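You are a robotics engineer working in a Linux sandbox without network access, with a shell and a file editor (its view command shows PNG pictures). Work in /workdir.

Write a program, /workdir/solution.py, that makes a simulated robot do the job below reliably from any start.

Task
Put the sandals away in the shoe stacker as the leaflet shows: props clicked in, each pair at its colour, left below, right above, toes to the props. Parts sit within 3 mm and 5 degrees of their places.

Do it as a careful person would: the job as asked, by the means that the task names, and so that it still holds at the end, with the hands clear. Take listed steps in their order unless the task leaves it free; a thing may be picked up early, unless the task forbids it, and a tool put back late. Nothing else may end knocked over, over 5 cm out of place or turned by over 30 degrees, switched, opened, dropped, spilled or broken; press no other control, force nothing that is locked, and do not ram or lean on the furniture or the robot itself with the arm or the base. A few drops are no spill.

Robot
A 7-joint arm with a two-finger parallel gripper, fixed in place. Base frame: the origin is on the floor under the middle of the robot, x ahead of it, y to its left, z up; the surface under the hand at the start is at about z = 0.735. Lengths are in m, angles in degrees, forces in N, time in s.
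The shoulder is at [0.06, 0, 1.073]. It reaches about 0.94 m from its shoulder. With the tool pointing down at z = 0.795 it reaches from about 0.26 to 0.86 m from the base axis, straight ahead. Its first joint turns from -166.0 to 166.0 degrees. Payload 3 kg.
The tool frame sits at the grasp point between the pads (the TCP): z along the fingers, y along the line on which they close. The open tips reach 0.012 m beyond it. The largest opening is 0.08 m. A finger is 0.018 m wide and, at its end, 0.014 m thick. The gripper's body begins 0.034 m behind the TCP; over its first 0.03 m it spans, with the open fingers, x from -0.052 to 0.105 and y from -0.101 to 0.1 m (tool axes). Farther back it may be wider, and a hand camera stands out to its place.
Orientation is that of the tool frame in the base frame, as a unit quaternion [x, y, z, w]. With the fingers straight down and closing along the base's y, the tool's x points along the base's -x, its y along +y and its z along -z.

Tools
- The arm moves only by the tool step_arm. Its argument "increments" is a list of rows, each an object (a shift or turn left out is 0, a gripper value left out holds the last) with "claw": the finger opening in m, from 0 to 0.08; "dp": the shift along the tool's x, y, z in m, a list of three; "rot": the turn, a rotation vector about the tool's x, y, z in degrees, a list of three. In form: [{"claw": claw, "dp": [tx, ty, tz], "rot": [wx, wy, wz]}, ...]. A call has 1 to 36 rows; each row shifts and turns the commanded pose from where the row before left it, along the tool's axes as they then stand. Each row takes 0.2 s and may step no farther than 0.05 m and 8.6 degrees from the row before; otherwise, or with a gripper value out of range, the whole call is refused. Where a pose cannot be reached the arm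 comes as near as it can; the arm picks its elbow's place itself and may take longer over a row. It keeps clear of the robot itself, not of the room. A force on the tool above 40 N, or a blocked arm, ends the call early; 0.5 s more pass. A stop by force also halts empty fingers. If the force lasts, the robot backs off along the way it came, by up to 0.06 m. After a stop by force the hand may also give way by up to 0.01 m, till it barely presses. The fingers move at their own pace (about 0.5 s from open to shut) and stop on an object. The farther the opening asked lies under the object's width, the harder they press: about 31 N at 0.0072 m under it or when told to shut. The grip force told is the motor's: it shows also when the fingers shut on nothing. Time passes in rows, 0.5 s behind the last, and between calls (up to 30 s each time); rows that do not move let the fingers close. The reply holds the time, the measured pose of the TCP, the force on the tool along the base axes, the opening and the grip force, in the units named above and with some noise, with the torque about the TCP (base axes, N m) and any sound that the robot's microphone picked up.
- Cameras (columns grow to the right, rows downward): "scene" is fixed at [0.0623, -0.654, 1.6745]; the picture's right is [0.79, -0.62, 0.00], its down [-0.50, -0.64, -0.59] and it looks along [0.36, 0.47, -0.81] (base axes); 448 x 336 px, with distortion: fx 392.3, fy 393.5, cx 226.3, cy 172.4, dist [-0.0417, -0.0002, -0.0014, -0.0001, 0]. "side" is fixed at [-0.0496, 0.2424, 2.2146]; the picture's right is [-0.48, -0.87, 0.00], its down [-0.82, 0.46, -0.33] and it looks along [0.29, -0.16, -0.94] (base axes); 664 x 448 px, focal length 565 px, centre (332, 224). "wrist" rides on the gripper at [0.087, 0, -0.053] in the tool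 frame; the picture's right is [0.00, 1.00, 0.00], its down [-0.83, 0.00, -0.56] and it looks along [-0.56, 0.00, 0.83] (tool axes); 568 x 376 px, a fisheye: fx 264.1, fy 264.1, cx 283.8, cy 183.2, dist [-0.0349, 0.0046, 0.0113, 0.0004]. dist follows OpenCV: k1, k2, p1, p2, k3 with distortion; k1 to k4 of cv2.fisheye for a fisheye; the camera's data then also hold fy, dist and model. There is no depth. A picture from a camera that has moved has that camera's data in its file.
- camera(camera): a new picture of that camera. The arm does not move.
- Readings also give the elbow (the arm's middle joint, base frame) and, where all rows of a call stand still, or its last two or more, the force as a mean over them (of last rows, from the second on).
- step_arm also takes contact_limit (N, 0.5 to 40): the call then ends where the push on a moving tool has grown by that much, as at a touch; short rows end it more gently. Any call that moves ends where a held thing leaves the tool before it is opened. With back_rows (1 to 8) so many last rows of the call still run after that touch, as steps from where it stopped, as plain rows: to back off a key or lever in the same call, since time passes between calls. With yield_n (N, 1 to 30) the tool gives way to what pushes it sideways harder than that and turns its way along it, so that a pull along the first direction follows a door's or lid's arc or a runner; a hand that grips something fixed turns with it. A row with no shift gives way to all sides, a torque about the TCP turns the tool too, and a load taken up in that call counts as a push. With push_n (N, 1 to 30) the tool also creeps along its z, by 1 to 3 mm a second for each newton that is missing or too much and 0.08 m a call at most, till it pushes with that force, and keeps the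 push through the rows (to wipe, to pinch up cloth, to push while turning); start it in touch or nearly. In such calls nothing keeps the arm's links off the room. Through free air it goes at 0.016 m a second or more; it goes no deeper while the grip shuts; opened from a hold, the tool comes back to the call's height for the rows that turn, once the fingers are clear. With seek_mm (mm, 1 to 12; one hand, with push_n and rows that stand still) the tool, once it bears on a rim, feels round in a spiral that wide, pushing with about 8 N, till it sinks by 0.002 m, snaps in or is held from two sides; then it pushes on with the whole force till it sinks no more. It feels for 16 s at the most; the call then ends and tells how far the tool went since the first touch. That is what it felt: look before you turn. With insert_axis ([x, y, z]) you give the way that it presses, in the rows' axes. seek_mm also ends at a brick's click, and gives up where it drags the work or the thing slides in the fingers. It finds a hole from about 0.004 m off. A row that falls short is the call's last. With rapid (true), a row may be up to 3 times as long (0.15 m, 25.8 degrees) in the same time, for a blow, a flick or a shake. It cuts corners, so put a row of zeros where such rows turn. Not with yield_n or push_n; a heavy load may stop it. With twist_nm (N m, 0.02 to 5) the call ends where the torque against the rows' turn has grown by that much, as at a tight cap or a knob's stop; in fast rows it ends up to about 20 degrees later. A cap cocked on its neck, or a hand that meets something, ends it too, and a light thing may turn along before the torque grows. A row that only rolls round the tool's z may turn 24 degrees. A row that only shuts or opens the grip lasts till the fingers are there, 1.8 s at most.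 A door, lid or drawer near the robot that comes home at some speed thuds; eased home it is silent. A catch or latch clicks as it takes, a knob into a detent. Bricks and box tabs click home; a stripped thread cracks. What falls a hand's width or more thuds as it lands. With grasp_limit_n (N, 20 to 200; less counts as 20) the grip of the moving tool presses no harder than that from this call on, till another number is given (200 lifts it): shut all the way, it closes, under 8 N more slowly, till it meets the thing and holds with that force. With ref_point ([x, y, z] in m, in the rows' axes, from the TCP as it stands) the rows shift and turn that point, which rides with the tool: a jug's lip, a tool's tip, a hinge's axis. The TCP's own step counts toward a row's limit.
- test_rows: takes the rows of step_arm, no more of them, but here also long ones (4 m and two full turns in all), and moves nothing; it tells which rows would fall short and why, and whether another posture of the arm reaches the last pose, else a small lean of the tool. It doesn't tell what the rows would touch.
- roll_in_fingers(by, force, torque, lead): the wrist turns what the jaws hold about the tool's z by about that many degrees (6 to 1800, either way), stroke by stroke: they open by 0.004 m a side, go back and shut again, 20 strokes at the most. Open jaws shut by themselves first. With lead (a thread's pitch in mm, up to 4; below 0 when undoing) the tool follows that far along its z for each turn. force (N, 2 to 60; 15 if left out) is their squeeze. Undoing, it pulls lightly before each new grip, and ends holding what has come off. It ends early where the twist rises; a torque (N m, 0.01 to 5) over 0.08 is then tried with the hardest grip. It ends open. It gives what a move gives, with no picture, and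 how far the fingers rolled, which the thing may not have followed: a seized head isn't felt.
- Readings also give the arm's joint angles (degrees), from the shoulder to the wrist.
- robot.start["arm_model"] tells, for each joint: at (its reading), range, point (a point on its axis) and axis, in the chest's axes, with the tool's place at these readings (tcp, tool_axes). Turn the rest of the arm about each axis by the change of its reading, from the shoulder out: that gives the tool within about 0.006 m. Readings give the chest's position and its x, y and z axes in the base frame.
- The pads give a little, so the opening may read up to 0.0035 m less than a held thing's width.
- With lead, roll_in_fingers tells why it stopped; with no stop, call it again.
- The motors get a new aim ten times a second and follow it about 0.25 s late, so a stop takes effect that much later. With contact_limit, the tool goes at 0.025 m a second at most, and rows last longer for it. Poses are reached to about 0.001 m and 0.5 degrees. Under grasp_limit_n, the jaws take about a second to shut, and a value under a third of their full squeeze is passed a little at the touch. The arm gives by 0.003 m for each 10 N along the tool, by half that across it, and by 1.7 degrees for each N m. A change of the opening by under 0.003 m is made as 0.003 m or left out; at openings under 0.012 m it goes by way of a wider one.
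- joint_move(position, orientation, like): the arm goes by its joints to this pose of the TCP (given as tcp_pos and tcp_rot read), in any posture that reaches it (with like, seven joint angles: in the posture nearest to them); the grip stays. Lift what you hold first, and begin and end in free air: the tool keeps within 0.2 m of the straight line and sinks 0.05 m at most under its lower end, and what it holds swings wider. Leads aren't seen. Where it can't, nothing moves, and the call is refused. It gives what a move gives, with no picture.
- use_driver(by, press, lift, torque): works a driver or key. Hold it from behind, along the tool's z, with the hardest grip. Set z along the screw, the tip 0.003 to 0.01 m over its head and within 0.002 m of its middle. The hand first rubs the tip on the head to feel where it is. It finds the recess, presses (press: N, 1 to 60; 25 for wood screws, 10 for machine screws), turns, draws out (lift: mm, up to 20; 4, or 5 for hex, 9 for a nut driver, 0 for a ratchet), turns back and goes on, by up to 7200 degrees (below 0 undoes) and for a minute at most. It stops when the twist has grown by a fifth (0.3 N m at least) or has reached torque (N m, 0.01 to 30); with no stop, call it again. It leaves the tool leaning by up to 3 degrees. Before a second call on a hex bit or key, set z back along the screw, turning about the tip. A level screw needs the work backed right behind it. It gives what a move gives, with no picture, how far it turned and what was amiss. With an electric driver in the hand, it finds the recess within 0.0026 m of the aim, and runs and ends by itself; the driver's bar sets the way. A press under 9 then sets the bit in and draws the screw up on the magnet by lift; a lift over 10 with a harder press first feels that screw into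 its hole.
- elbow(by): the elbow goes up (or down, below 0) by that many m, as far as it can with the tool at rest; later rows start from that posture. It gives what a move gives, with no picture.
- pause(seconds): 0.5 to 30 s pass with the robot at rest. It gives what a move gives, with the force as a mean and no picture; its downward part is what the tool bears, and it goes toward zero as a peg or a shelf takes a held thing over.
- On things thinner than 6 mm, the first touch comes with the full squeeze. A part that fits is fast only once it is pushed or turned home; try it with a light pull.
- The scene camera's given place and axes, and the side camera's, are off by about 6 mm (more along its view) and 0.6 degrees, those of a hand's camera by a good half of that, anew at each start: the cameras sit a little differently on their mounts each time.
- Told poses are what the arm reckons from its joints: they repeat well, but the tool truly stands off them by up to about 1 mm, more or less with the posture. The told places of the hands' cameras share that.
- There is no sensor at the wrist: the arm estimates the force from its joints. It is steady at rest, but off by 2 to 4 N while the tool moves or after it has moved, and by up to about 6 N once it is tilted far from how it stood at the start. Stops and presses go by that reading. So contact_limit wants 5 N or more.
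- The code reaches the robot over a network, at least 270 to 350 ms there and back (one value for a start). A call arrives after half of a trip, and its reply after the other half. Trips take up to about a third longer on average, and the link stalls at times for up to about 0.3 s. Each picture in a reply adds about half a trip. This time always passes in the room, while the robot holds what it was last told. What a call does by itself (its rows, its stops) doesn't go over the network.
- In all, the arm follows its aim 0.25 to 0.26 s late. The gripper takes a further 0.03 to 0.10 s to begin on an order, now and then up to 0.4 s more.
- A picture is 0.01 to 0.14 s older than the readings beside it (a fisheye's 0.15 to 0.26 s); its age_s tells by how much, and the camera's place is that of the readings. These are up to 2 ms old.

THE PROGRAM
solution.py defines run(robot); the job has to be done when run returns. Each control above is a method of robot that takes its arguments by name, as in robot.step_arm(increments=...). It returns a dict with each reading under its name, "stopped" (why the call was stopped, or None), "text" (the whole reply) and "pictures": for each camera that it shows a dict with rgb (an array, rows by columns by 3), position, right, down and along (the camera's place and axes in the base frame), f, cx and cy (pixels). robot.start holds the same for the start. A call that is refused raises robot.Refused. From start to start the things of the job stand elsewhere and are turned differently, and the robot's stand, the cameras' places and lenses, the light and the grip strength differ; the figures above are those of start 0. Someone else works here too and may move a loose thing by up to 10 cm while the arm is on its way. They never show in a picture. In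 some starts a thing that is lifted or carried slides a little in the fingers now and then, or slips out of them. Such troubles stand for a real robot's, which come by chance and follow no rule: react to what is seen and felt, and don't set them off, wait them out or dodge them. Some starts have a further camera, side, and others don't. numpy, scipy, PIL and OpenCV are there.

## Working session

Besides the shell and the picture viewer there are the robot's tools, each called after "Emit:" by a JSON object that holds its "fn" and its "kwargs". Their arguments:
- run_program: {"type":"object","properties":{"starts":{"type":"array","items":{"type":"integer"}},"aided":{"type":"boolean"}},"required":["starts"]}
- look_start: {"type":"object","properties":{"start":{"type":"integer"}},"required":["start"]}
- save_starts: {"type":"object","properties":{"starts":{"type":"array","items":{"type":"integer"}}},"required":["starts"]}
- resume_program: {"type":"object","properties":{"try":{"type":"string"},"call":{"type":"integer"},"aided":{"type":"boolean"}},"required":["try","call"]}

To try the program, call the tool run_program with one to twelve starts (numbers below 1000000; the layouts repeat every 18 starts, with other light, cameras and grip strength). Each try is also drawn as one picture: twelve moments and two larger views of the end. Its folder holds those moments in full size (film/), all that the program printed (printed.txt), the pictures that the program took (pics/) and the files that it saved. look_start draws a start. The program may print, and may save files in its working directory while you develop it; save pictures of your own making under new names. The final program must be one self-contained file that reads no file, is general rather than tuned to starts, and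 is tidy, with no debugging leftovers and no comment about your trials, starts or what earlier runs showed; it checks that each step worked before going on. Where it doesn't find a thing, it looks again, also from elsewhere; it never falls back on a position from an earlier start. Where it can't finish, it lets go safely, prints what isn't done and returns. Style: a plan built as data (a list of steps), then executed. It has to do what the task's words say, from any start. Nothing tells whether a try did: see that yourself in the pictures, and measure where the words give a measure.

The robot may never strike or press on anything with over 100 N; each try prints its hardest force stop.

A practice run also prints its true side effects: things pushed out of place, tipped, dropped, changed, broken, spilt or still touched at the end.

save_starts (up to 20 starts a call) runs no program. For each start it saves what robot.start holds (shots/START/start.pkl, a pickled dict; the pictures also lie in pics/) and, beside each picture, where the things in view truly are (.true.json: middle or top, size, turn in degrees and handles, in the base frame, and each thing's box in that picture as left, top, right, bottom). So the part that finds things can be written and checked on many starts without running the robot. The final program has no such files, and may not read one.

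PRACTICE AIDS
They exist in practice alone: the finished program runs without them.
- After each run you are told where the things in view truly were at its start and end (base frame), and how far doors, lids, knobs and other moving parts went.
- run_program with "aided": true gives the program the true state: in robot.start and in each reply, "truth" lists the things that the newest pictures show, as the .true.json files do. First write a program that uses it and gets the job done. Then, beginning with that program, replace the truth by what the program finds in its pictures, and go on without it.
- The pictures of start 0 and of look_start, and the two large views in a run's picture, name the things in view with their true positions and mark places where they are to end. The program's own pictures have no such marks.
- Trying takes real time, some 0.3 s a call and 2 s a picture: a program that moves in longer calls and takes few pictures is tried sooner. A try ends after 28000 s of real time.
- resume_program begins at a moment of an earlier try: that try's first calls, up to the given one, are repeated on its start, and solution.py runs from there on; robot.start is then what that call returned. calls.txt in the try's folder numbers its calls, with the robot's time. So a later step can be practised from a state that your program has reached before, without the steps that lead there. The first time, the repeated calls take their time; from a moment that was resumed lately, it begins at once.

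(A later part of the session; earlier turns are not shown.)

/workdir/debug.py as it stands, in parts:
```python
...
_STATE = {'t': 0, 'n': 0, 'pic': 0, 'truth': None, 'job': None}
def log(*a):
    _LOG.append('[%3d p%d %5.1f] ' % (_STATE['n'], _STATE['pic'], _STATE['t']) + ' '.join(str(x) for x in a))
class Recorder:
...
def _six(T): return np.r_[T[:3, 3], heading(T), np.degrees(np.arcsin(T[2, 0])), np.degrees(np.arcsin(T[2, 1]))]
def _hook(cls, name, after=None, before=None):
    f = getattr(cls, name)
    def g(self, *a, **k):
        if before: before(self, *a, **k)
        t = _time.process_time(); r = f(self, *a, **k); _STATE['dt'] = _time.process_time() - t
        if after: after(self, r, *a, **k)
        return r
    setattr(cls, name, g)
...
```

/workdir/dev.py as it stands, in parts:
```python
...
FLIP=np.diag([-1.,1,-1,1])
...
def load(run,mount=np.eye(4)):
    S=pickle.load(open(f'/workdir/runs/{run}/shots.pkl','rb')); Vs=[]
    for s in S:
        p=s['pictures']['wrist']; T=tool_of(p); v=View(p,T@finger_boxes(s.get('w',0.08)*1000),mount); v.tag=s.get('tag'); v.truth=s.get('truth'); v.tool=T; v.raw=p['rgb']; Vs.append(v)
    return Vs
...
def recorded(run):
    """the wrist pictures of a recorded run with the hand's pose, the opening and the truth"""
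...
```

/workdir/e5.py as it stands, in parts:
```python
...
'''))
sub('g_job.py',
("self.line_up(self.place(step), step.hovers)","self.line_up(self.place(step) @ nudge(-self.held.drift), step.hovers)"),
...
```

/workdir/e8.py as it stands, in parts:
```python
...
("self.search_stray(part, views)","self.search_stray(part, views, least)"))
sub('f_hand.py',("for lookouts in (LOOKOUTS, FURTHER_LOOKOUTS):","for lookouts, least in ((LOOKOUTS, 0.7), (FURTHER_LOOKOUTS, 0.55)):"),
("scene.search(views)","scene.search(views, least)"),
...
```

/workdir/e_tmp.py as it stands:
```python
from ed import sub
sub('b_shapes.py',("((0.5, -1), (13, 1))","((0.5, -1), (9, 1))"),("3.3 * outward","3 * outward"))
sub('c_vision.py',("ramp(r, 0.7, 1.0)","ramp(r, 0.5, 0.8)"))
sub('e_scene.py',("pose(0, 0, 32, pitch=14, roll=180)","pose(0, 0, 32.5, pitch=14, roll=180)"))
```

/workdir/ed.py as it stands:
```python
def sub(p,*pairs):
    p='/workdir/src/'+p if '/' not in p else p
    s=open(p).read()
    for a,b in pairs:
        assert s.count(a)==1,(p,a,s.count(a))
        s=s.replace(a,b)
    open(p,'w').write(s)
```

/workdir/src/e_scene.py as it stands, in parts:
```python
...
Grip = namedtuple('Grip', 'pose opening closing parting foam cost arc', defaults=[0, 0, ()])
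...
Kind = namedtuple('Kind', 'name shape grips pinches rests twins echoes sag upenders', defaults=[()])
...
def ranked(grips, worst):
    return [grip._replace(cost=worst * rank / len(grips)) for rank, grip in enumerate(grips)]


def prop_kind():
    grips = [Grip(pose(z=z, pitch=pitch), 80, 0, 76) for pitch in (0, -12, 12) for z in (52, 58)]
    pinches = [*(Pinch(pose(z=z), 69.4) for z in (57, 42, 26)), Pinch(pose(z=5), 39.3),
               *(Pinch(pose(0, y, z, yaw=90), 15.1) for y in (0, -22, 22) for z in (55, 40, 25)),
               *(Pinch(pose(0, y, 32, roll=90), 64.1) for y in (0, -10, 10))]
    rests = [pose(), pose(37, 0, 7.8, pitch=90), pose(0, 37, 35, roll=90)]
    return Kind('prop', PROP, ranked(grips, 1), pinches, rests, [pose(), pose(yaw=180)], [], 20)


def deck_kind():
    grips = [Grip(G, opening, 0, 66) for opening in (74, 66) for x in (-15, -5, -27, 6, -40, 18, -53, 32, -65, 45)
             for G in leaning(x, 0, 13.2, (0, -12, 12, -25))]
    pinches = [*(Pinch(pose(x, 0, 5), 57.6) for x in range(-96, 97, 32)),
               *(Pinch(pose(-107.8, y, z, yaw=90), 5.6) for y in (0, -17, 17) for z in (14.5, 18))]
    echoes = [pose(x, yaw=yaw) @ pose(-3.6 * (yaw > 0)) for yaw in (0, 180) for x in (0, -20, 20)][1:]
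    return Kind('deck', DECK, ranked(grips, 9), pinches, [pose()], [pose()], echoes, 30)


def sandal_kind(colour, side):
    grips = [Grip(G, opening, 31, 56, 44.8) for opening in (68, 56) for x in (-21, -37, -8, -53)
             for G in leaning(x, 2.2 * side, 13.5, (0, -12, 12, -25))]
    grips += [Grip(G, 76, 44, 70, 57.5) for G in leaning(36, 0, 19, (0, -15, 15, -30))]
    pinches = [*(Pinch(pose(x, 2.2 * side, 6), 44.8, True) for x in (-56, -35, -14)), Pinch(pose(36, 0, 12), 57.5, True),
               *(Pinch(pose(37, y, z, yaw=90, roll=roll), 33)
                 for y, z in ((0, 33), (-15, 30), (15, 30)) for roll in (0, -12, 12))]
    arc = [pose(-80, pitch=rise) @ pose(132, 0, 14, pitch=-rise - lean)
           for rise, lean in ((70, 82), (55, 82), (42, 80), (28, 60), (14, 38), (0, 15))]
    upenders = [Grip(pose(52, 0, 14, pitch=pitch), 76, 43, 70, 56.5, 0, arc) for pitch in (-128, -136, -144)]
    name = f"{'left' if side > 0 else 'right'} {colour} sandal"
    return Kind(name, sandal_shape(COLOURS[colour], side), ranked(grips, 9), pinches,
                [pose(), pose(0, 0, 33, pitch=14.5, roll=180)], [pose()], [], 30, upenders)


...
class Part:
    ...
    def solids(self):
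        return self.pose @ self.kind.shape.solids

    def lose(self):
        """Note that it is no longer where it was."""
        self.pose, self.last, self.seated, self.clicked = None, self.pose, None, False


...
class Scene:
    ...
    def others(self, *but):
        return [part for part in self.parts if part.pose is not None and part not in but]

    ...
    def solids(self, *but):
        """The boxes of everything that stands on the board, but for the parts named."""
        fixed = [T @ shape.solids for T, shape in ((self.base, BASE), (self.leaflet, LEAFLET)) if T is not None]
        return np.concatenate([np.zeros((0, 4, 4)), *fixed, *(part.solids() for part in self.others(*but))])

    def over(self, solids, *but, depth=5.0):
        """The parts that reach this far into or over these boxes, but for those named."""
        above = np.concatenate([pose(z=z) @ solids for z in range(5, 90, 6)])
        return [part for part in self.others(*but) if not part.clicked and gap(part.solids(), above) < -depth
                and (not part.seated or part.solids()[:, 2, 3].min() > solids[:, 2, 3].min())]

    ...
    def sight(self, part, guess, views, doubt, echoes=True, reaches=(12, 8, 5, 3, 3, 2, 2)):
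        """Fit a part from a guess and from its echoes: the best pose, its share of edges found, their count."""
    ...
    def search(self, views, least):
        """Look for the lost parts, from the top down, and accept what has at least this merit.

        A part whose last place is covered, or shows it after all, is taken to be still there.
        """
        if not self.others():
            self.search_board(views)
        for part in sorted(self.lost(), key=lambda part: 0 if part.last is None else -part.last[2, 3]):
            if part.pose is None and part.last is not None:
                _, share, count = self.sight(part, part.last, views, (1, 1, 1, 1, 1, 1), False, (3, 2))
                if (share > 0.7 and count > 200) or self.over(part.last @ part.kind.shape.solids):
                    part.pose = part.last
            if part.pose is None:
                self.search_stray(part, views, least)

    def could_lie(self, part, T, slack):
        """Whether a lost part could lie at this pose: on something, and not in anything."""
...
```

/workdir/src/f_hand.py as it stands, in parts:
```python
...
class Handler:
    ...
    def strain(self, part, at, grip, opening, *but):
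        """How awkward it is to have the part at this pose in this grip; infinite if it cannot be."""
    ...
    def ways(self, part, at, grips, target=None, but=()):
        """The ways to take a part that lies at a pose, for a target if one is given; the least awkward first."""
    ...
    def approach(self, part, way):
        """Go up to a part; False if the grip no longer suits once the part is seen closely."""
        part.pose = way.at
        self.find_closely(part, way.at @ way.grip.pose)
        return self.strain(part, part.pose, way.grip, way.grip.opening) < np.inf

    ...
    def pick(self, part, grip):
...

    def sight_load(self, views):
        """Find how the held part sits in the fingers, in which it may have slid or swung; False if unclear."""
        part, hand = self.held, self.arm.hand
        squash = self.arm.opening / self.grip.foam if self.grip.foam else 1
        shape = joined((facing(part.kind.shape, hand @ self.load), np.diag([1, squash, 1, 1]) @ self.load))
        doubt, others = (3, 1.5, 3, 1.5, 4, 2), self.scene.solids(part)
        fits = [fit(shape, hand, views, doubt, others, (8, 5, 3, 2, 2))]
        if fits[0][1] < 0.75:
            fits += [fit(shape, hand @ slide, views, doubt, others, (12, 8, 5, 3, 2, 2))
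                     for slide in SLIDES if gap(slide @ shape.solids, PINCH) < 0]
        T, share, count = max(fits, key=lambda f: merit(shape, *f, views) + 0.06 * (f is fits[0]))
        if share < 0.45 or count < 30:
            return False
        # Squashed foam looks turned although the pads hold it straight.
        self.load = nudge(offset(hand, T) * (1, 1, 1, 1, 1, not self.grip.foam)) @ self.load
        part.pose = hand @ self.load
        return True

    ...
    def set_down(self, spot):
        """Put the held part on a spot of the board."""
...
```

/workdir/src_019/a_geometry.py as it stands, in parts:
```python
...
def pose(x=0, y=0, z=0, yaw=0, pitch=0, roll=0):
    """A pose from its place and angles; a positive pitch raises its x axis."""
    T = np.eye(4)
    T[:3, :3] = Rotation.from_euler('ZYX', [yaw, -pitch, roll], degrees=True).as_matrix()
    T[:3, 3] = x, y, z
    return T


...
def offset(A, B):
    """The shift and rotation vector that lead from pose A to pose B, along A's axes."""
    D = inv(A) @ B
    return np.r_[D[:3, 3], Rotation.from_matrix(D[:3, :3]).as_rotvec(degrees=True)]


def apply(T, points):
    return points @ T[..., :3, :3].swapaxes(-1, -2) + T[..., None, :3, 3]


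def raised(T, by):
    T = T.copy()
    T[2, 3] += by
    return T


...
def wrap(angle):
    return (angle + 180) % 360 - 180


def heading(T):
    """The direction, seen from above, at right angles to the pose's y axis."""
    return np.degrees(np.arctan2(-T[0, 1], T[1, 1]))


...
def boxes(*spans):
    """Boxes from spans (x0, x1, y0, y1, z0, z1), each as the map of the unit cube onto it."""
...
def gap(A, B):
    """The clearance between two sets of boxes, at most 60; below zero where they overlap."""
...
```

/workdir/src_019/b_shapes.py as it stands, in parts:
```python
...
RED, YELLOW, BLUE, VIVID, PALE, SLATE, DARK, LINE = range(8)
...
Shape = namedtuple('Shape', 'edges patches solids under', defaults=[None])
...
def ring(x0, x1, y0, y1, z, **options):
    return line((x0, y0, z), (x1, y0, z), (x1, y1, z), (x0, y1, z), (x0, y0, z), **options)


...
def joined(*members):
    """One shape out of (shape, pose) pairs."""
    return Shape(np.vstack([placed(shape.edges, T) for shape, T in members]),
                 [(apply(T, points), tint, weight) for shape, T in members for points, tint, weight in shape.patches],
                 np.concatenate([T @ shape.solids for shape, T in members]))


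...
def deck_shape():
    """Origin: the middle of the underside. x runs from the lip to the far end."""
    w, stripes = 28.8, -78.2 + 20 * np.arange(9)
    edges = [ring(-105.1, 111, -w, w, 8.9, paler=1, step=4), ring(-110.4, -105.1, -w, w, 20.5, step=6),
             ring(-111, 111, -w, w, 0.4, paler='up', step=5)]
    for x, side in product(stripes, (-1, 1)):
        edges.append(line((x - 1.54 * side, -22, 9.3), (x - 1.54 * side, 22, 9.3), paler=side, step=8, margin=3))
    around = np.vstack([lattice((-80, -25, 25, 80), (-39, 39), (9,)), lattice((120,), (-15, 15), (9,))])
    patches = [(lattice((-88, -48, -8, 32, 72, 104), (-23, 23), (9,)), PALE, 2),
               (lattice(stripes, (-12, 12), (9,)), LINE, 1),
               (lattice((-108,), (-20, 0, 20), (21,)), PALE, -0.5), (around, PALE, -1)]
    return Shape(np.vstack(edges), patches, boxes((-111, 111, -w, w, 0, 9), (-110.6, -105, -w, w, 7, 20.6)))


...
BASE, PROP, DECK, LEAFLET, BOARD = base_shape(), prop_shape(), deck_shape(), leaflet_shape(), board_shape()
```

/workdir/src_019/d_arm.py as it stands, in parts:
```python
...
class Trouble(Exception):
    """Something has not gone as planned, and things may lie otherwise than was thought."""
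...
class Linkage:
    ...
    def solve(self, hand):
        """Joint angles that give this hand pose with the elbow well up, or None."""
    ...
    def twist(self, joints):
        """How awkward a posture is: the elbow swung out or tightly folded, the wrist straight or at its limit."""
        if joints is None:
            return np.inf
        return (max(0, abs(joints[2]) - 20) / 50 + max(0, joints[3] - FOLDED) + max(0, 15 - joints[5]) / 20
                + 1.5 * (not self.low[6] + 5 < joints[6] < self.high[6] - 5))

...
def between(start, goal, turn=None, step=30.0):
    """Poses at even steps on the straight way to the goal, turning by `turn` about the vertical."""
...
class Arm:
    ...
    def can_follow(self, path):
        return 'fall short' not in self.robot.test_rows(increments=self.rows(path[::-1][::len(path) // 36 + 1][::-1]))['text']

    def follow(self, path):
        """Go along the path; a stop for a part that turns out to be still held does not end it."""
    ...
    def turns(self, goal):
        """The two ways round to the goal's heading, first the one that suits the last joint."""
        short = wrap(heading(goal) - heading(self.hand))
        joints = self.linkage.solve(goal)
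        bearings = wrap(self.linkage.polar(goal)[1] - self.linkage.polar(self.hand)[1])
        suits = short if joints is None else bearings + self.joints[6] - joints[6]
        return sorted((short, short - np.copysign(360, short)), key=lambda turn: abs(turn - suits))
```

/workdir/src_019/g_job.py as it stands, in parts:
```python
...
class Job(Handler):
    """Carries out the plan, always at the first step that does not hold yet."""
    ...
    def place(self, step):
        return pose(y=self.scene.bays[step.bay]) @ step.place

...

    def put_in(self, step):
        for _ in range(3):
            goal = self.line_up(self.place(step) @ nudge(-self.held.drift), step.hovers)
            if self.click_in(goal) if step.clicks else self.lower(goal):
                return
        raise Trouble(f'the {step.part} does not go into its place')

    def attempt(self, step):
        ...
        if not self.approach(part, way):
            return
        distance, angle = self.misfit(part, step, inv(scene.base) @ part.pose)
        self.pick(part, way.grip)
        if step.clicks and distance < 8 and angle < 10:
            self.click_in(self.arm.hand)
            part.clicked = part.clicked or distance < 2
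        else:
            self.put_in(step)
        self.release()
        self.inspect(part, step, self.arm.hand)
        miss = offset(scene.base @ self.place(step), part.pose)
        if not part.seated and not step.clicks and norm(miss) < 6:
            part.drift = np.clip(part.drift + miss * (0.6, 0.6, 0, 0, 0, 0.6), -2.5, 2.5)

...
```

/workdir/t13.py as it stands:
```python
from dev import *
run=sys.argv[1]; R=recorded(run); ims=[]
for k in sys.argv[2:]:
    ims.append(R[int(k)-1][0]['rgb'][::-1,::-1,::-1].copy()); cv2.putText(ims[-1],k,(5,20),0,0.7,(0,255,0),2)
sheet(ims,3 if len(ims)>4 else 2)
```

View /workdir/v/a.png

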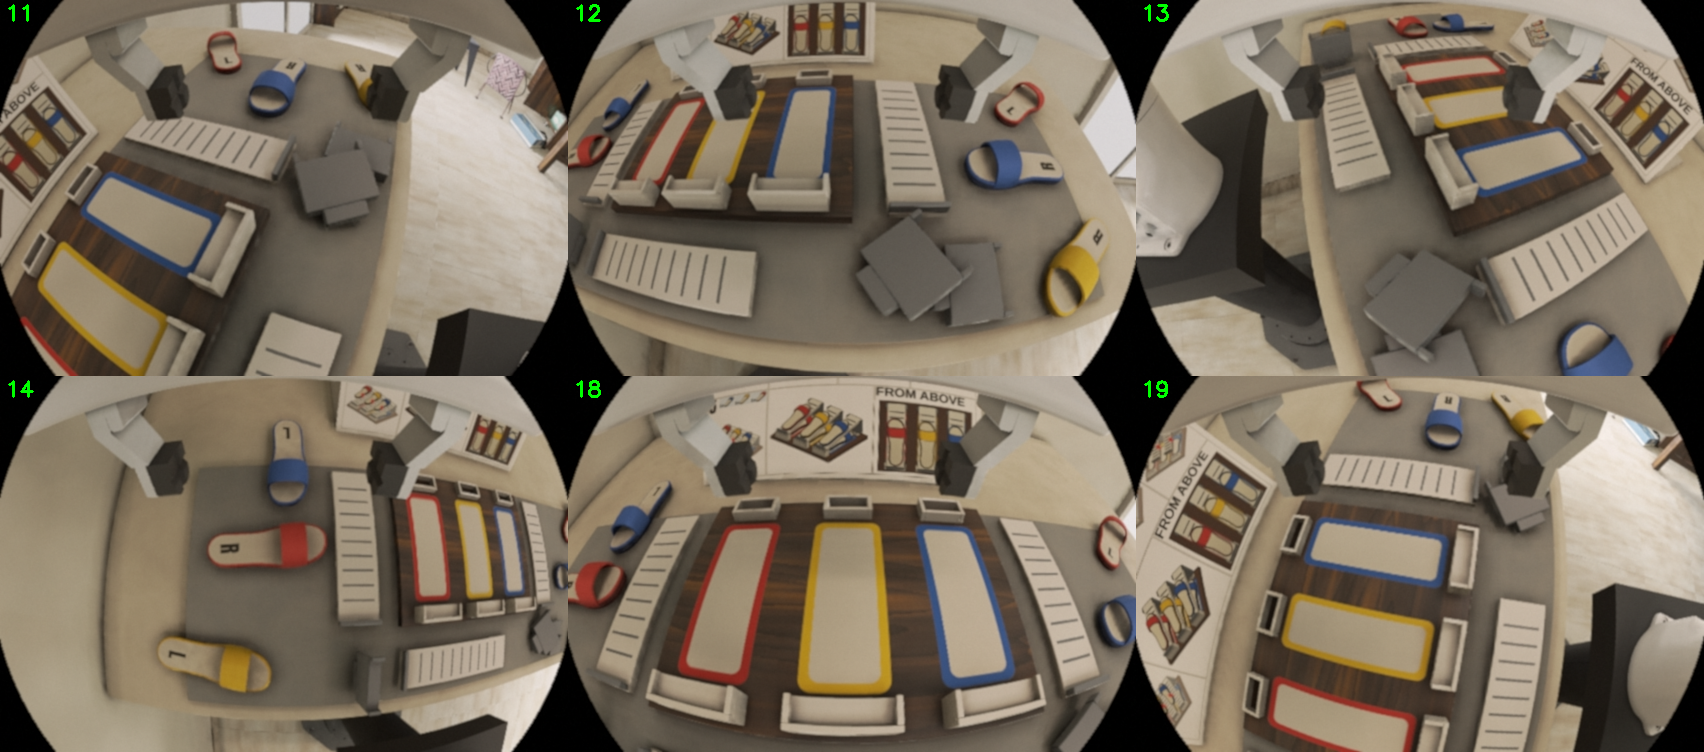

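```bash
cd /workdir && export OMP_NUM_THREADS=1 && python3 - <<'EOF'
from ed import sub
sub('e_scene.py',("""                _, share, count = self.sight(part, part.last, views, (1, 1, 1, 1, 1, 1), False, (3, 2))
                if (share > 0.7 and count > 200) or self.over(part.last @ part.kind.shape.solids):
""","""                _, share, count = self.sight(part, part.last, views, (1, 1, 1, 1, 1, 1), False, (3, 2))
                covered = self.over(part.last @ part.kind.shape.solids) and self.could_lie(part, part.last, 3)
                if covered or (share > 0.7 and count > 200):
"""))
EOF
python3 - <<'EOF'
import glob,re,numpy as np
for f in sorted(glob.glob('/workdir/runs/0[12]*/log.txt')):
    name=None;first=False
    for l in open(f):
        m=re.search(r' approach (.*?) \[',l)
        if m: name=m.group(1); first=True; big=0
        m=re.search(r'load True \[(.*?)\]',l)
        if m:
            v=np.array(m.group(1).split(),float)
            if (np.linalg.norm(v[:3])>3.5 or abs(v[4])>5) and not big: print(f.split('/')[3],name,v); big=1
EOF
python3 t36.py 024_start180:1; cat flip.py
```

```text
010_start0 left yellow sandal [-5.6 -2.   6.6  0.  11.6 -0.9]
010_start0 left yellow sandal [-7.  -0.2  3.3  0.3 18.1  0.7]
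010_start0 left yellow sandal [-6.5 -1.4 10.7  0.7 11.6 -1. ]
010_start0 left yellow sandal [-5.4  0.2  2.5  0.4 27.1 -0.6]
010_start0 left red sandal [-11.2   0.7   3.4  -0.5  17.4  -0. ]
010_start0 left red sandal [-6.7 -0.3 10.8  0.5 10.5 -1.9]
010_start0 left red sandal [-6.2  0.2 10.9  0.2 11.   0.7]
010_start0 left red sandal [-5.7 -1.3  9.1  0.5 10.6 -1.1]
010_start0 left red sandal [-7.7 -1.2  9.3  0.4 10.4 -0.7]
010_start0 left red sandal [-4.   1.   8.6  0.1 27.9 -0.7]
010_start0 left red sandal [-7.9 -1.2  7.9  0.5  9.7 -1.1]
010_start0 left red sandal [-5.9  0.4  2.5  0.2 27.4 -0.6]
010_start1 left yellow sandal [-2.5 -0.8  5.7  0.5  7.2 -0.9]
010_start1 left yellow sandal [-4.3 -1.   5.4  0.2 18.4  0.8]
010_start1 left yellow sandal [-7.5 -1.8  6.2 -0.1 15.   1.1]
010_start1 left yellow sandal [-8.1 -1.7  6.5  0.4 15.6  0.9]
010_start1 left yellow sandal [-6.2 -1.8  8.4  0.3 10.1  1.2]
010_start1 left yellow sandal [ 0.2 -0.4 10.3 -0.2 28.9 -0.1]
010_start8 left yellow sandal [-4.9 -1.   8.4  0.5  9.6  1.1]
010_start8 left yellow sandal [-6.  -2.2  4.   0.1 19.1  1.4]
010_start8 left yellow sandal [-9.1 -0.7  3.  -0.3 16.3  0.1]
010_start8 left yellow sandal [-6.6 -2.1 10.2  0.1 10.3  1.2]
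010_start8 left yellow sandal [-5.7 -1.4 10.2  0.2 10.6  0.8]
010_start8 left yellow sandal [-6.6 -0.9  7.4  0.1 15.5  1.1]
011_start18 right red sandal [-4.8  1.4  6.5 -0.6 15.8  0.4]
012_start0 left blue sandal [-3.6  0.   1.3 -0.2  0.8  1.6]
012_start0 right red sandal [ 4.2 -0.4 -0.5 -0.2  4.3 -0.6]
012_start0 right blue sandal [-3.8  0.6  0.7  0.2 -3.5  0. ]
012_start1 left blue sandal [ 0.2 -1.3  4.6 -0.2  1.6  1. ]
013_start20 deck [ 0.4 -0.8  0.5  0.2  6.7 -0.1]
013_start20 right yellow sandal [ 4.4 -1.7 -2.3 -0.3  4.9 -0.3]
013_start21 left red sandal [ 3.5 -0.8  0.8  0.2 -0.3  0.1]
013_start22 left blue sandal [-1.8 -0.3  4.8 -0.3  1.5 -0.1]
014_start37 left blue sandal [ 1.8 -1.4  1.  -0.7  8.4  0.1]
014_start37 left yellow sandal [-1.3 -1.3  0.8  1.5 -6.3 -0.1]
014_start40 right red sandal [-3.6 -0.9  0.1 -0.5 -0.1 -0.2]
014_start50 left yellow sandal [-2.9  0.5  2.5  0.2 -0.2 -0.1]
014_start53 right yellow sandal [ 0.1 -0.2  1.6  0.   5.3  0.3]
016_start73 left blue sandal [-0.3 -1.5  7.1 -0.4 -2.2  0.2]
016_start75 deck [-2.1 -1.3  3.3 -0.1 -2.4  0.2]
016_start80 right red sandal [-4.2 -0.8  0.4 -0.1  0.   0.1]
016_start82 prop [-0.7  0.1 -4.   0.2  3.1 -0.3]
016_start82 prop [-0.1 -0.1  3.8 -0.   1.7 -0. ]
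016_start84 left red sandal [-3.5  0.5 -0.5 -0.4 -2.8 -0.2]
017_start100 right red sandal [-2.3 -2.7  0.2 -0.2  0.5  0.2]
018_start100 left yellow sandal [-7.9 -0.8  1.1  1.1 -1.5 -0.3]
018_start100 deck [-1.8 -1.5  4.2 -0.1  1.8 -0. ]
019_start110 prop [-2.4 -0.9 -2.8 -0.1 -0.7 -0.1]
019_start111 left blue sandal [-3.4 -1.   0.7 -0.2 -0.2 -0.3]
019_start112 prop [-1.7  0.  28.8 -0.3 -0.3 -0.2]
019_start112 left blue sandal [-1.2 -0.6  5.  -0.1  2.6 -0.3]
019_start114 left blue sandal [ 2.8 -1.9 -0.9 -0.9  4.2  0.1]
019_start114 right yellow sandal [ 2.8  0.  -0.7 -0.2  5.6 -0.3]
019_start116 right yellow sandal [-3.1 -1.  -0.8 -1.9 -5.2 -0.3]
019_start119 right blue sandal [-3.3  0.8  1.2 -0.7  0.9  0. ]
020_start127 left blue sandal [-1.1 -1.9  4.8 -0.7  3.7 -0.2]
021_start127 left red sandal [-1.  -2.7  2.3  1.   0.7  0.2]
021_start127 left blue sandal [-0.9 -2.3  5.3 -0.6  2.9 -0.3]
021_start148 left yellow sandal [ 1.8 -0.6 -1.4 -0.2 -5.1  0.1]
021_start148 left red sandal [ 3.6 -0.5  2.7  0.7  0.3 -0.3]
021_start148 left blue sandal [ 0.1 -0.5  6.3 -0.1  0.7 -0. ]
021_start150 left red sandal [-1.9 -0.8 -0.3  1.9 -7.4  0.2]
021_start152 deck [ 0.4 -0.6  5.6  0.  -3.8  0.1]
021_start152 deck [ 1.5  1.   4.4 -0.   3.8 -0.1]
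021_start153 right red sandal [-3.9 -1.3  0.7 -0.2 -0.2  0.1]
021_start155 left red sandal [ 4.8 -0.2 14.   0.5 42.4 -0.7]
021_start155 left red sandal [ 1.7  0.2 16.9  0.7 41.1  0.5]
021_start155 left blue sandal [-4.1 -1.2  3.5 -0.4  2.3  0.1]
022_start161 prop [-1.6 -0.1 -1.5 -0.2 -7.4 -0.8]
024_start173 left red sandal [ 2.9 -1.4 -3.1  0.3  5.9  0.1]
024_start177 right red sandal [-0.4 -1.2  6.1  0.5  2.1  0. ]
024_start177 right blue sandal [  0.8  -0.5  -1.1   1.1 -26.8  -0. ]
024_start177 deck [ 0.5 -1.5  5.4  0.1 -1.8 -0. ]
024_start178 left blue sandal [-3.5 -1.9  0.1 -0.3 -0.3  0. ]
024_start181 left blue sandal [-3.7 -0.6  3.6 -0.1  1.6 -0.1]
024_start180 1 prop [-185, -169, -4, 121, 74, 9] m 0.72 no truth 164s  way ('9.8', [-8, 0, 44, 180, -79, 0], 80) [-189, -150, -14, 0, 0, 0] 4s
024_start180 1 prop [-180, -218, -6, 89, 89, -1] m 0.73 no truth 164s UNDER prop way None  0s


# ======== development only: lays sandals sole up on purpose, to exercise turning them over
MOST_MISHAPS = 14
_attempt = Job.attempt
_FLIPPED = set()
_END = pose(70, 0, 22) @ pose(pitch=-60) @ pose(roll=180) @ pose(-80)
def _flip_plan(self, part, seed):
    side = 1 if part.kind.name.startswith('left') else -1
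    grips = [Grip(pose(-53, 2.2 * side, 16, pitch=p) @ pose(yaw=y), 68, 31, 68, 44.8, -p / 10) for p in (30, 25, 18, 10) for y in (0, 180)]
    spots = self.spots(part, pose(), [part.pose]); np.random.default_rng(seed).shuffle(spots)
    for way in self.ways(part, part.pose, grips):
        for s in spots:
            if self.strain(part, s @ _END, way.grip, 68) < 2: return way, s
    return None, None
def _flip_attempt(self, step):
    if 'sandal' in step.part and step.part not in _FLIPPED and step.part in ('left yellow sandal', 'left blue sandal', 'right red sandal', 'right blue sandal'):
        _FLIPPED.add(step.part)
        part = [p for p in self.scene.others() if p.kind.name == step.part][0]
        way, spot = _flip_plan(self, part, len(_FLIPPED))
        if spot is not None and self.approach(part, way):
            log('FLIP', step.part, _six(inv(self.scene.base) @ spot))
            self.pick(part, way.grip); self.travel(spot @ _END @ way.grip.pose); self.release(); part.pose = spot; part.lose()
            raise Trouble('flipped on purpose')
        log('NO FLIP', step.part, way is not None)
    return _attempt(self, step)
Job.attempt = _flip_attempt
def _tilts(h, *a):
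    seen = {}
    for v in _STATE.pop('truths', []):
        for t in v: seen[t['name'], tuple(np.round(t['centre'], 2))] = t
    for t in seen.values():
        if t['tilt'] > 16: log('TILTED', t['name'], t['tilt'], apply(inv(h.scene.base), np.array([t['centre']]) * 1000)[0], t['yaw'], t['foot_top_z'])
_hook(Handler, 'look', lambda h, v: _STATE.setdefault('truths', []).append(_STATE['truth'] or []))
_hook(Handler, 'survey', _tilts, lambda h: _STATE.pop('truths', None))
```

```bash
cd /workdir && export OMP_NUM_THREADS=1 && python3 t13.py 021_start148 144 145 146 148 153 189; python3 - <<'EOF'
from dev import *
R=recorded('021_start148')
print([t for t in R[144][3] if t['tilt']>100])
EOF
```

```text
[{'name': 'stacker deck', 'centre': [0.363, 0.494, 0.785], 'size': [0.058, 0.222, 0.021], 'yaw': 136.0, 'tilt': 178, 'foot_top_z': [0.771, 0.799]}]
```

View /workdir/v/a.png

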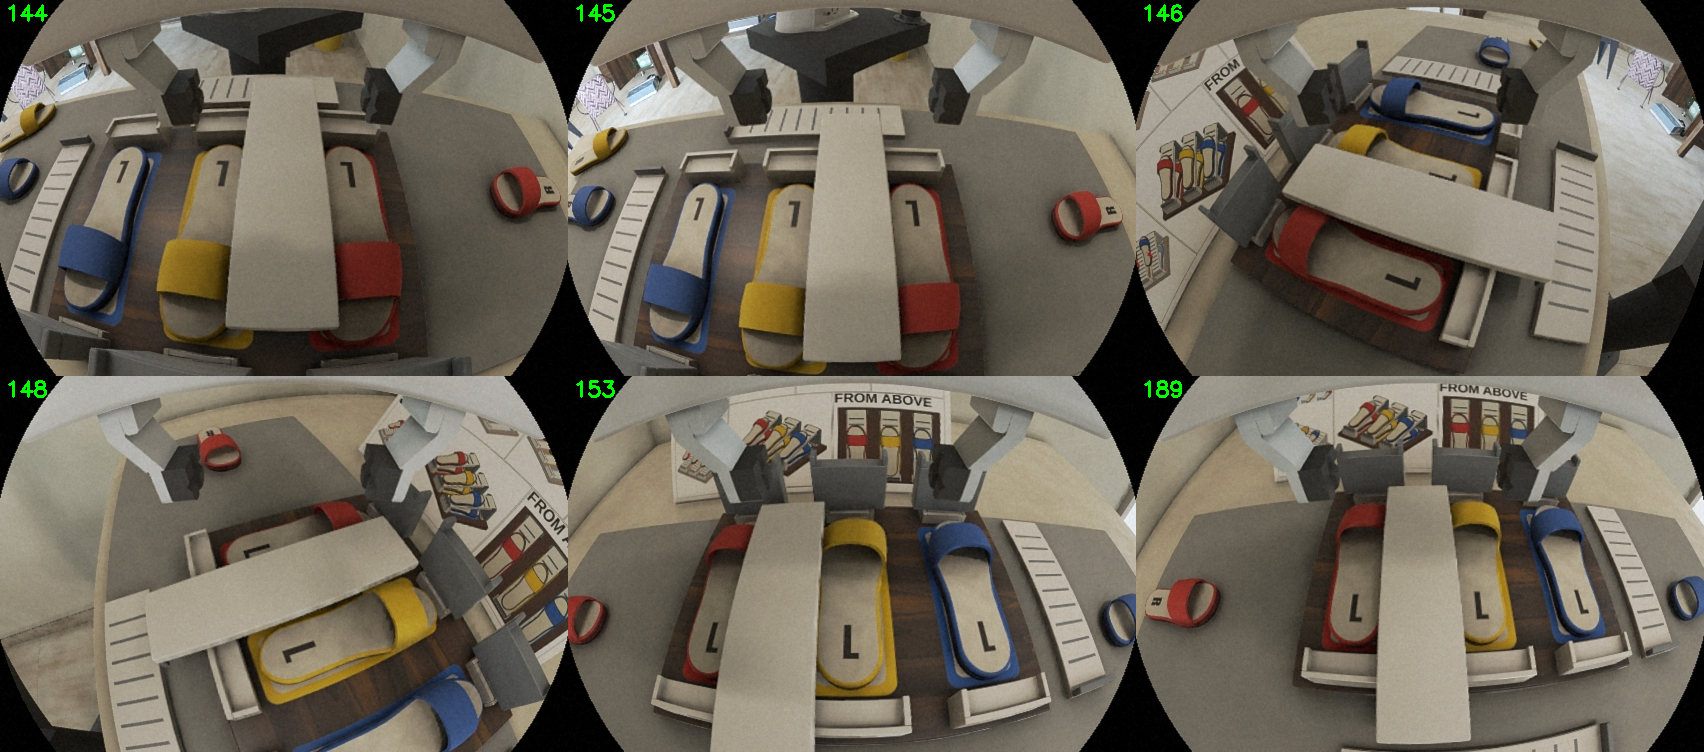

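```bash
cd /workdir && export OMP_NUM_THREADS=1 && cp -r src src_024 && python3 - <<'EOF'
from ed import sub
sub('b_shapes.py',("""    return Shape(np.vstack(edges), patches, boxes((-111, 111, -w, w, 0, 9), (-110.6, -105, -w, w, 7, 20.6)))
""","""    solids = boxes((-111, 111, -w, w, 0, 9), (-110.6, -105, -w, w, 7, 20.6))
    slab = np.vstack([ring(-111, 111, -w, w, 9, paler=1, step=4), edges[2]])
    plain = [(patches[0][0], PALE, 2), (patches[1][0] - (1.8, 0, 0), LINE, -2), (around, PALE, -1)]
    underside = joined((Shape(slab, plain, solids[:1]), pose(z=9, roll=180)))
    return Shape(np.vstack(edges), patches, solids, underside)
"""))
sub('e_scene.py',("""    return Kind('deck', DECK, ranked(grips, 9), pinches, [pose()], [pose()], echoes, 30)
""","""    upenders = []
    for end, turn in product((pose(), pose(yaw=180)), repeat=2):
        arc = [end @ T @ turn for T in laying_arc(-111, (88, 0, 14), (85, 72, 58, 43, 28, 14, 0))]
        upenders += [Grip(end @ pose(88, 0, z, pitch=-180 + lean) @ turn, 74, 0, 70, 0, 3 - lean / 15 - z / 10, arc)
                     for lean in (45, 34, 23) for z in (2, -8)]
    rests = [pose(), pose(0, 0, 15, pitch=-3, roll=180)]
    return Kind('deck', DECK, ranked(grips, 9), pinches, rests, [pose()], echoes, 30, upenders)
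"""),
("""def prop_kind():""","""def laying_arc(end, pinch, rises):
    \"\"\"Hand poses that lay a part down about its end at this x, with the part raised by each of these angles.\"\"\"
    return [pose(end, pitch=rise) @ pose(*pinch) @ pose(-end, pitch=-rise - min(82, 15 + 1.6 * rise)) for rise in rises]


def prop_kind():"""),
("""    arc = [pose(-80, pitch=rise) @ pose(132, 0, 14, pitch=-rise - lean)
           for rise, lean in ((70, 82), (55, 82), (42, 80), (28, 60), (14, 38), (0, 15))]
""","""    arc = laying_arc(-80, (52, 0, 14), (70, 55, 42, 28, 14, 0))
"""))
sub('f_hand.py',("""    def sight_load(self, views):""","""    def draw_in(self, goal):
        \"\"\"Turn a part that could tumble off the table, and bring it away from the edge, before it is lifted far.\"\"\"
        arm, board, things = self.arm, self.scene.board, self.scene.solids(self.held)
        start, body = raised(arm.hand, 12), self.body()
        if offset(board, start)[0] > -100:
            return
        for turn, reach in product(arm.turns(goal)[0] * np.array((1, 0.6)), (40, 30, 20)):
            end = pose(yaw=turn) @ start
            end[:3, 3] = start[:3, 3] + reach * board[:3, 0]
            path = between(start, end, turn, 10)
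            if (arm.linkage.twist(arm.linkage.solve(end)) < 2 and all(gap(T @ body, things) > 6 for T in path)
                    and arm.can_follow([start, *path])):
                return arm.follow([start, *path])

    def sight_load(self, views):"""))
sub('g_job.py',("""        else:
            self.put_in(step)
""","""        else:
            self.put_in(step)
"""),
("""    def put_in(self, step):
""","""    def put_in(self, step):
        if step.part == 'prop':
            self.draw_in(self.scene.base @ self.place(step) @ inv(self.load))
"""))
EOF
cat > flipdeck.py <<'EOF'

# ======== development only: lays decks upside down on purpose, to exercise turning them over
MOST_MISHAPS = 16
_attempt = Job.attempt
_FLIPPED = set()
_F = pose(z=9, roll=180)
def _flip_attempt(self, step):
    if step.part == 'deck' and step.bay not in _FLIPPED:
        _FLIPPED.add(step.bay)
        for part in [p for p in self.scene.others() if p.kind.name == 'deck' and not p.seated][::-1]:
            grips = [g._replace(pose=_F @ g.pose, arc=[raised(T, 8) for T in g.arc]) for g in part.kind.upenders]
            spots = self.spots(part, pose(), [part.pose]); np.random.default_rng(len(_FLIPPED)).shuffle(spots)
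            for way, spot in product(list(islice(self.ways(part, part.pose, grips), 4)), spots):
                if all(self.strain(part, spot, way.grip._replace(pose=G), 70) < 4 for G in way.grip.arc) and self.approach(part, way):
                    log('FLIP', step.part, _six(inv(self.scene.base) @ spot))
                    self.pick(part, way.grip); self.set_down(spot); part.lose()
                    raise Trouble('flipped on purpose')
        log('NO FLIP')
    return _attempt(self, step)
Job.attempt = _flip_attempt
def _tilts(h, *a):
    seen = {}
    for v in _STATE.pop('truths', []):
        for t in v: seen[t['name'], tuple(np.round(t['centre'], 2))] = t
    for t in seen.values():
        if t['tilt'] > 16: log('TILTED', t['name'], t['tilt'], apply(inv(h.scene.base), np.array([t['centre']]) * 1000)[0], t['yaw'], t['foot_top_z'])
_hook(Handler, 'look', lambda h, v: _STATE.setdefault('truths', []).append(_STATE['truth'] or []))
_hook(Handler, 'survey', _tilts, lambda h: _STATE.pop('truths', None))
EOF
cat >> debug.py <<'EOF'
_hook(Handler, 'draw_in', lambda h, r, g: log(' drawn in', _six(inv(h.scene.base) @ h.arm.hand @ h.load), 'left to turn %.0f' % wrap(heading(g) - heading(h.arm.hand)), h.arm.joints.round()))
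EOF
./build.sh flipdeck.py; python3 - <<'EOF'
from t36 import *
C=pickle.load(open('cases/021_start148.pkl','rb'))
print(len(C),[c[0]['pic'] for c in C])
EOF
python3 t36.py 021_start148:9
```

```text
1727 solution.py
10 [0, 29, 50, 62, 78, 98, 121, 145, 166, 187]
021_start148 9 deck [-42, 49, 38, -179, 2, 0] m 0.93 err [1.5 1.1 0.3] yaw 0.2 tilt 178.1/178 17s  way ('4.2', [-88, 0, -8, 180, -23, 0], 74) [-70, 224, -14, 0, 0, 0] 9s
```

Emit:
{"fn": "run_program", "kwargs": {"starts": [182,189,195,198], "aided": true}}

```text
start 182: the program ran to its end; ended at 1106 s after 546 calls; force stops 0; side effects: none; picture: runs/025_start182/film.png
truly, at the start (base frame, m): red beach sandal middle [0.594, -0.42, 0.763], turned -84.0 degrees; stacker deck middle [0.497, 0.208, 0.753], turned -90.0 degrees; red beach sandal middle [0.447, 0.425, 0.763], turned 117.0 degrees; yellow beach sandal middle [0.29, 0.342, 0.763], turned -78.0 degrees; stacker deck middle [0.317, 0.032, 0.753], turned 180.0 degrees; yellow beach sandal middle [0.323, -0.385, 0.763], turned 65.0 degrees; blue beach sandal middle [0.562, 0.35, 0.763], turned -88.0 degrees; stacker deck middle [0.497, -0.224, 0.753], turned -90.0 degrees; blue beach sandal middle [0.447, -0.366, 0.763], turned 91.0 degrees; deck prop middle [0.317, 0.204, 0.78], turned 0.0 degrees; deck prop middle [0.317, -0.143, 0.78], turned 0.0 degrees; deck prop middle [0.317, -0.218, 0.78], turned 0.0 degrees; stacker base middle [0.497, -0.008, 0.763], turned -90.0 degrees; grey work board middle [0.447, -0.008, 0.739], turned -90.0 degrees; stacker leaflet middle [0.74, 0.02, 0.868], turned -92.0 degrees
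truly, at the end (base frame, m): red beach sandal middle [0.497, 0.091, 0.777], turned 0.0 degrees; stacker deck middle [0.497, -0.108, 0.811], turned -90.0 degrees; red beach sandal middle [0.475, 0.093, 0.825], turned 1.0 degrees; yellow beach sandal middle [0.497, -0.009, 0.777], turned -1.0 degrees; stacker deck middle [0.497, -0.008, 0.811], turned -90.0 degrees; yellow beach sandal middle [0.473, -0.008, 0.825], turned 1.0 degrees; blue beach sandal middle [0.497, -0.108, 0.777], turned -1.0 degrees; stacker deck middle [0.498, 0.092, 0.811], turned -90.0 degrees; blue beach sandal middle [0.475, -0.108, 0.825], turned 1.0 degrees; deck prop middle [0.597, 0.092, 0.795], turned -90.0 degrees; deck prop middle [0.597, -0.008, 0.795], turned 90.0 degrees; deck prop middle [0.597, -0.108, 0.795], turned 90.0 degrees; stacker base middle [0.497, -0.008, 0.763], turned -90.0 degrees; grey work board middle [0.447, -0.008, 0.739], turned -90.0 degrees
Looking again: the deck is not where it was
Looking again: flipped on purpose
Looking again: it slipped out of the fingers
Looking again: the fingers missed the deck
calls 546 pics 121 time 1105.4

start 189: the program ran to its end; ended at 1163 s after 568 calls; force stops 0; side effects: none; picture: runs/025_start189/film.png
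truly, at the start (base frame, m): red beach sandal middle [0.685, 0.253, 0.763], turned 136.0 degrees; stacker deck middle [0.24, 0.605, 0.753], turned -45.0 degrees; red beach sandal middle [0.104, 0.67, 0.763], turned -42.0 degrees; yellow beach sandal middle [-0.008, 0.627, 0.763], turned 114.0 degrees; stacker deck middle [0.219, 0.366, 0.753], turned 44.0 degrees; yellow beach sandal middle [0.569, 0.088, 0.763], turned -49.0 degrees; blue beach sandal middle [0.185, 0.751, 0.763], turned -43.0 degrees; stacker deck middle [0.545, 0.299, 0.753], turned -45.0 degrees; blue beach sandal middle [0.619, 0.188, 0.763], turned 136.0 degrees; deck prop middle [0.115, 0.474, 0.78], turned 45.0 degrees; deck prop middle [0.361, 0.229, 0.78], turned 45.0 degrees; deck prop middle [0.414, 0.176, 0.78], turned 45.0 degrees
truly, at the end (base frame, m): red beach sandal middle [0.322, 0.521, 0.777], turned 46.0 degrees; stacker deck middle [0.323, 0.523, 0.811], turned -45.0 degrees; red beach sandal middle [0.306, 0.506, 0.825], turned 45.0 degrees; yellow beach sandal middle [0.393, 0.45, 0.777], turned 45.0 degrees; stacker deck middle [0.393, 0.451, 0.811], turned -45.0 degrees; yellow beach sandal middle [0.376, 0.435, 0.825], turned 45.0 degrees; blue beach sandal middle [0.463, 0.38, 0.777], turned 45.0 degrees; stacker deck middle [0.463, 0.381, 0.811], turned -45.0 degrees; blue beach sandal middle [0.448, 0.365, 0.825], turned 45.0 degrees; deck prop middle [0.394, 0.593, 0.795], turned -46.0 degrees; deck prop middle [0.464, 0.522, 0.795], turned -46.0 degrees; deck prop middle [0.534, 0.451, 0.795], turned -45.0 degrees; stacker base middle [0.393, 0.452, 0.763], turned -45.0 degrees; grey work board middle [0.357, 0.417, 0.739], turned -45.0 degrees
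Looking again: the deck is not where it was
Looking again: flipped on purpose
Looking again: there is no clear way within reach
Looking again: it slipped out of the fingers
calls 568 pics 124 time 1162.7

start 195: the program ran to its end; ended at 919 s after 452 calls; force stops 0; side effects: none; picture: runs/025_start195/film.png
truly, at the start (base frame, m): red beach sandal middle [0.712, -0.266, 0.763], turned 94.0 degrees; stacker deck middle [0.647, 0.308, 0.753], turned -90.0 degrees; red beach sandal middle [0.603, 0.438, 0.763], turned 122.0 degrees; yellow beach sandal middle [0.482, 0.45, 0.763], turned -92.0 degrees; stacker deck middle [0.467, 0.132, 0.753], turned -180.0 degrees; yellow beach sandal middle [0.482, -0.266, 0.763], turned 88.0 degrees; blue beach sandal middle [0.807, 0.436, 0.76], turned -45.0 degrees; stacker deck middle [0.647, -0.124, 0.753], turned -90.0 degrees; blue beach sandal middle [0.561, -0.339, 0.763], turned -92.0 degrees; deck prop middle [0.467, 0.304, 0.78], turned 0.0 degrees; deck prop middle [0.467, -0.043, 0.78], turned 0.0 degrees; deck prop middle [0.467, -0.118, 0.78], turned 0.0 degrees; grey work board middle [0.597, 0.092, 0.739], turned -90.0 degrees; stacker base middle [0.647, 0.092, 0.763], turned -90.0 degrees
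truly, at the end (base frame, m): red beach sandal middle [0.647, 0.19, 0.777], turned -1.0 degrees; stacker deck middle [0.648, 0.191, 0.811], turned -90.0 degrees; red beach sandal middle [0.625, 0.19, 0.825], turned 0.0 degrees; yellow beach sandal middle [0.646, 0.091, 0.777], turned 0.0 degrees; stacker deck middle [0.647, 0.09, 0.811], turned -91.0 degrees; yellow beach sandal middle [0.624, 0.091, 0.825], turned 0.0 degrees; blue beach sandal middle [0.646, -0.01, 0.777], turned -1.0 degrees; stacker deck middle [0.647, -0.01, 0.811], turned -90.0 degrees; blue beach sandal middle [0.625, -0.01, 0.825], turned 0.0 degrees; deck prop middle [0.748, 0.19, 0.795], turned -91.0 degrees; deck prop middle [0.747, 0.09, 0.795], turned -90.0 degrees; deck prop middle [0.747, -0.01, 0.795], turned -91.0 degrees; stacker base middle [0.647, 0.09, 0.763], turned -90.0 degrees; grey work board middle [0.597, 0.092, 0.739], turned -90.0 degrees
Looking again: the deck is not where it was
Looking again: the fingers met something at the deck
calls 452 pics 99 time 918.8

start 198: the program ran to its end; ended at 1058 s after 547 calls; force stops 0; side effects: none; picture: runs/025_start198/film.png
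truly, at the start (base frame, m): red beach sandal middle [0.586, -0.439, 0.763], turned -51.0 degrees; stacker deck middle [0.497, 0.208, 0.753], turned -90.0 degrees; red beach sandal middle [0.489, 0.331, 0.763], turned -87.0 degrees; yellow beach sandal middle [0.334, 0.402, 0.763], turned -98.0 degrees; stacker deck middle [0.317, 0.032, 0.753], turned 180.0 degrees; yellow beach sandal middle [0.32, -0.418, 0.763], turned 118.0 degrees; blue beach sandal middle [0.628, 0.303, 0.763], turned -178.0 degrees; stacker deck middle [0.497, -0.224, 0.753], turned -90.0 degrees; blue beach sandal middle [0.447, -0.366, 0.763], turned 91.0 degrees; deck prop middle [0.317, 0.204, 0.78], turned 0.0 degrees; deck prop middle [0.317, -0.143, 0.78], turned 0.0 degrees; deck prop middle [0.317, -0.218, 0.78], turned 0.0 degrees
truly, at the end (base frame, m): red beach sandal middle [0.494, 0.091, 0.777], turned -1.0 degrees; stacker deck middle [0.497, 0.091, 0.811], turned -90.0 degrees; red beach sandal middle [0.475, 0.091, 0.825], turned 0.0 degrees; yellow beach sandal middle [0.495, -0.007, 0.777], turned 0.0 degrees; stacker deck middle [0.497, -0.008, 0.811], turned -90.0 degrees; yellow beach sandal middle [0.473, -0.007, 0.825], turned 1.0 degrees; blue beach sandal middle [0.497, -0.105, 0.777], turned 0.0 degrees; stacker deck middle [0.497, -0.108, 0.811], turned -90.0 degrees; blue beach sandal middle [0.474, -0.107, 0.825], turned 2.0 degrees; deck prop middle [0.597, 0.092, 0.795], turned -90.0 degrees; deck prop middle [0.597, -0.008, 0.795], turned 90.0 degrees; deck prop middle [0.597, -0.108, 0.795], turned -90.0 degrees; stacker base middle [0.497, -0.008, 0.763], turned -90.0 degrees; grey work board middle [0.447, -0.008, 0.739], turned -90.0 degrees
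Looking again: the deck is not where it was
Looking again: the deck is not where it was
calls 547 pics 118 time 1057.4
```

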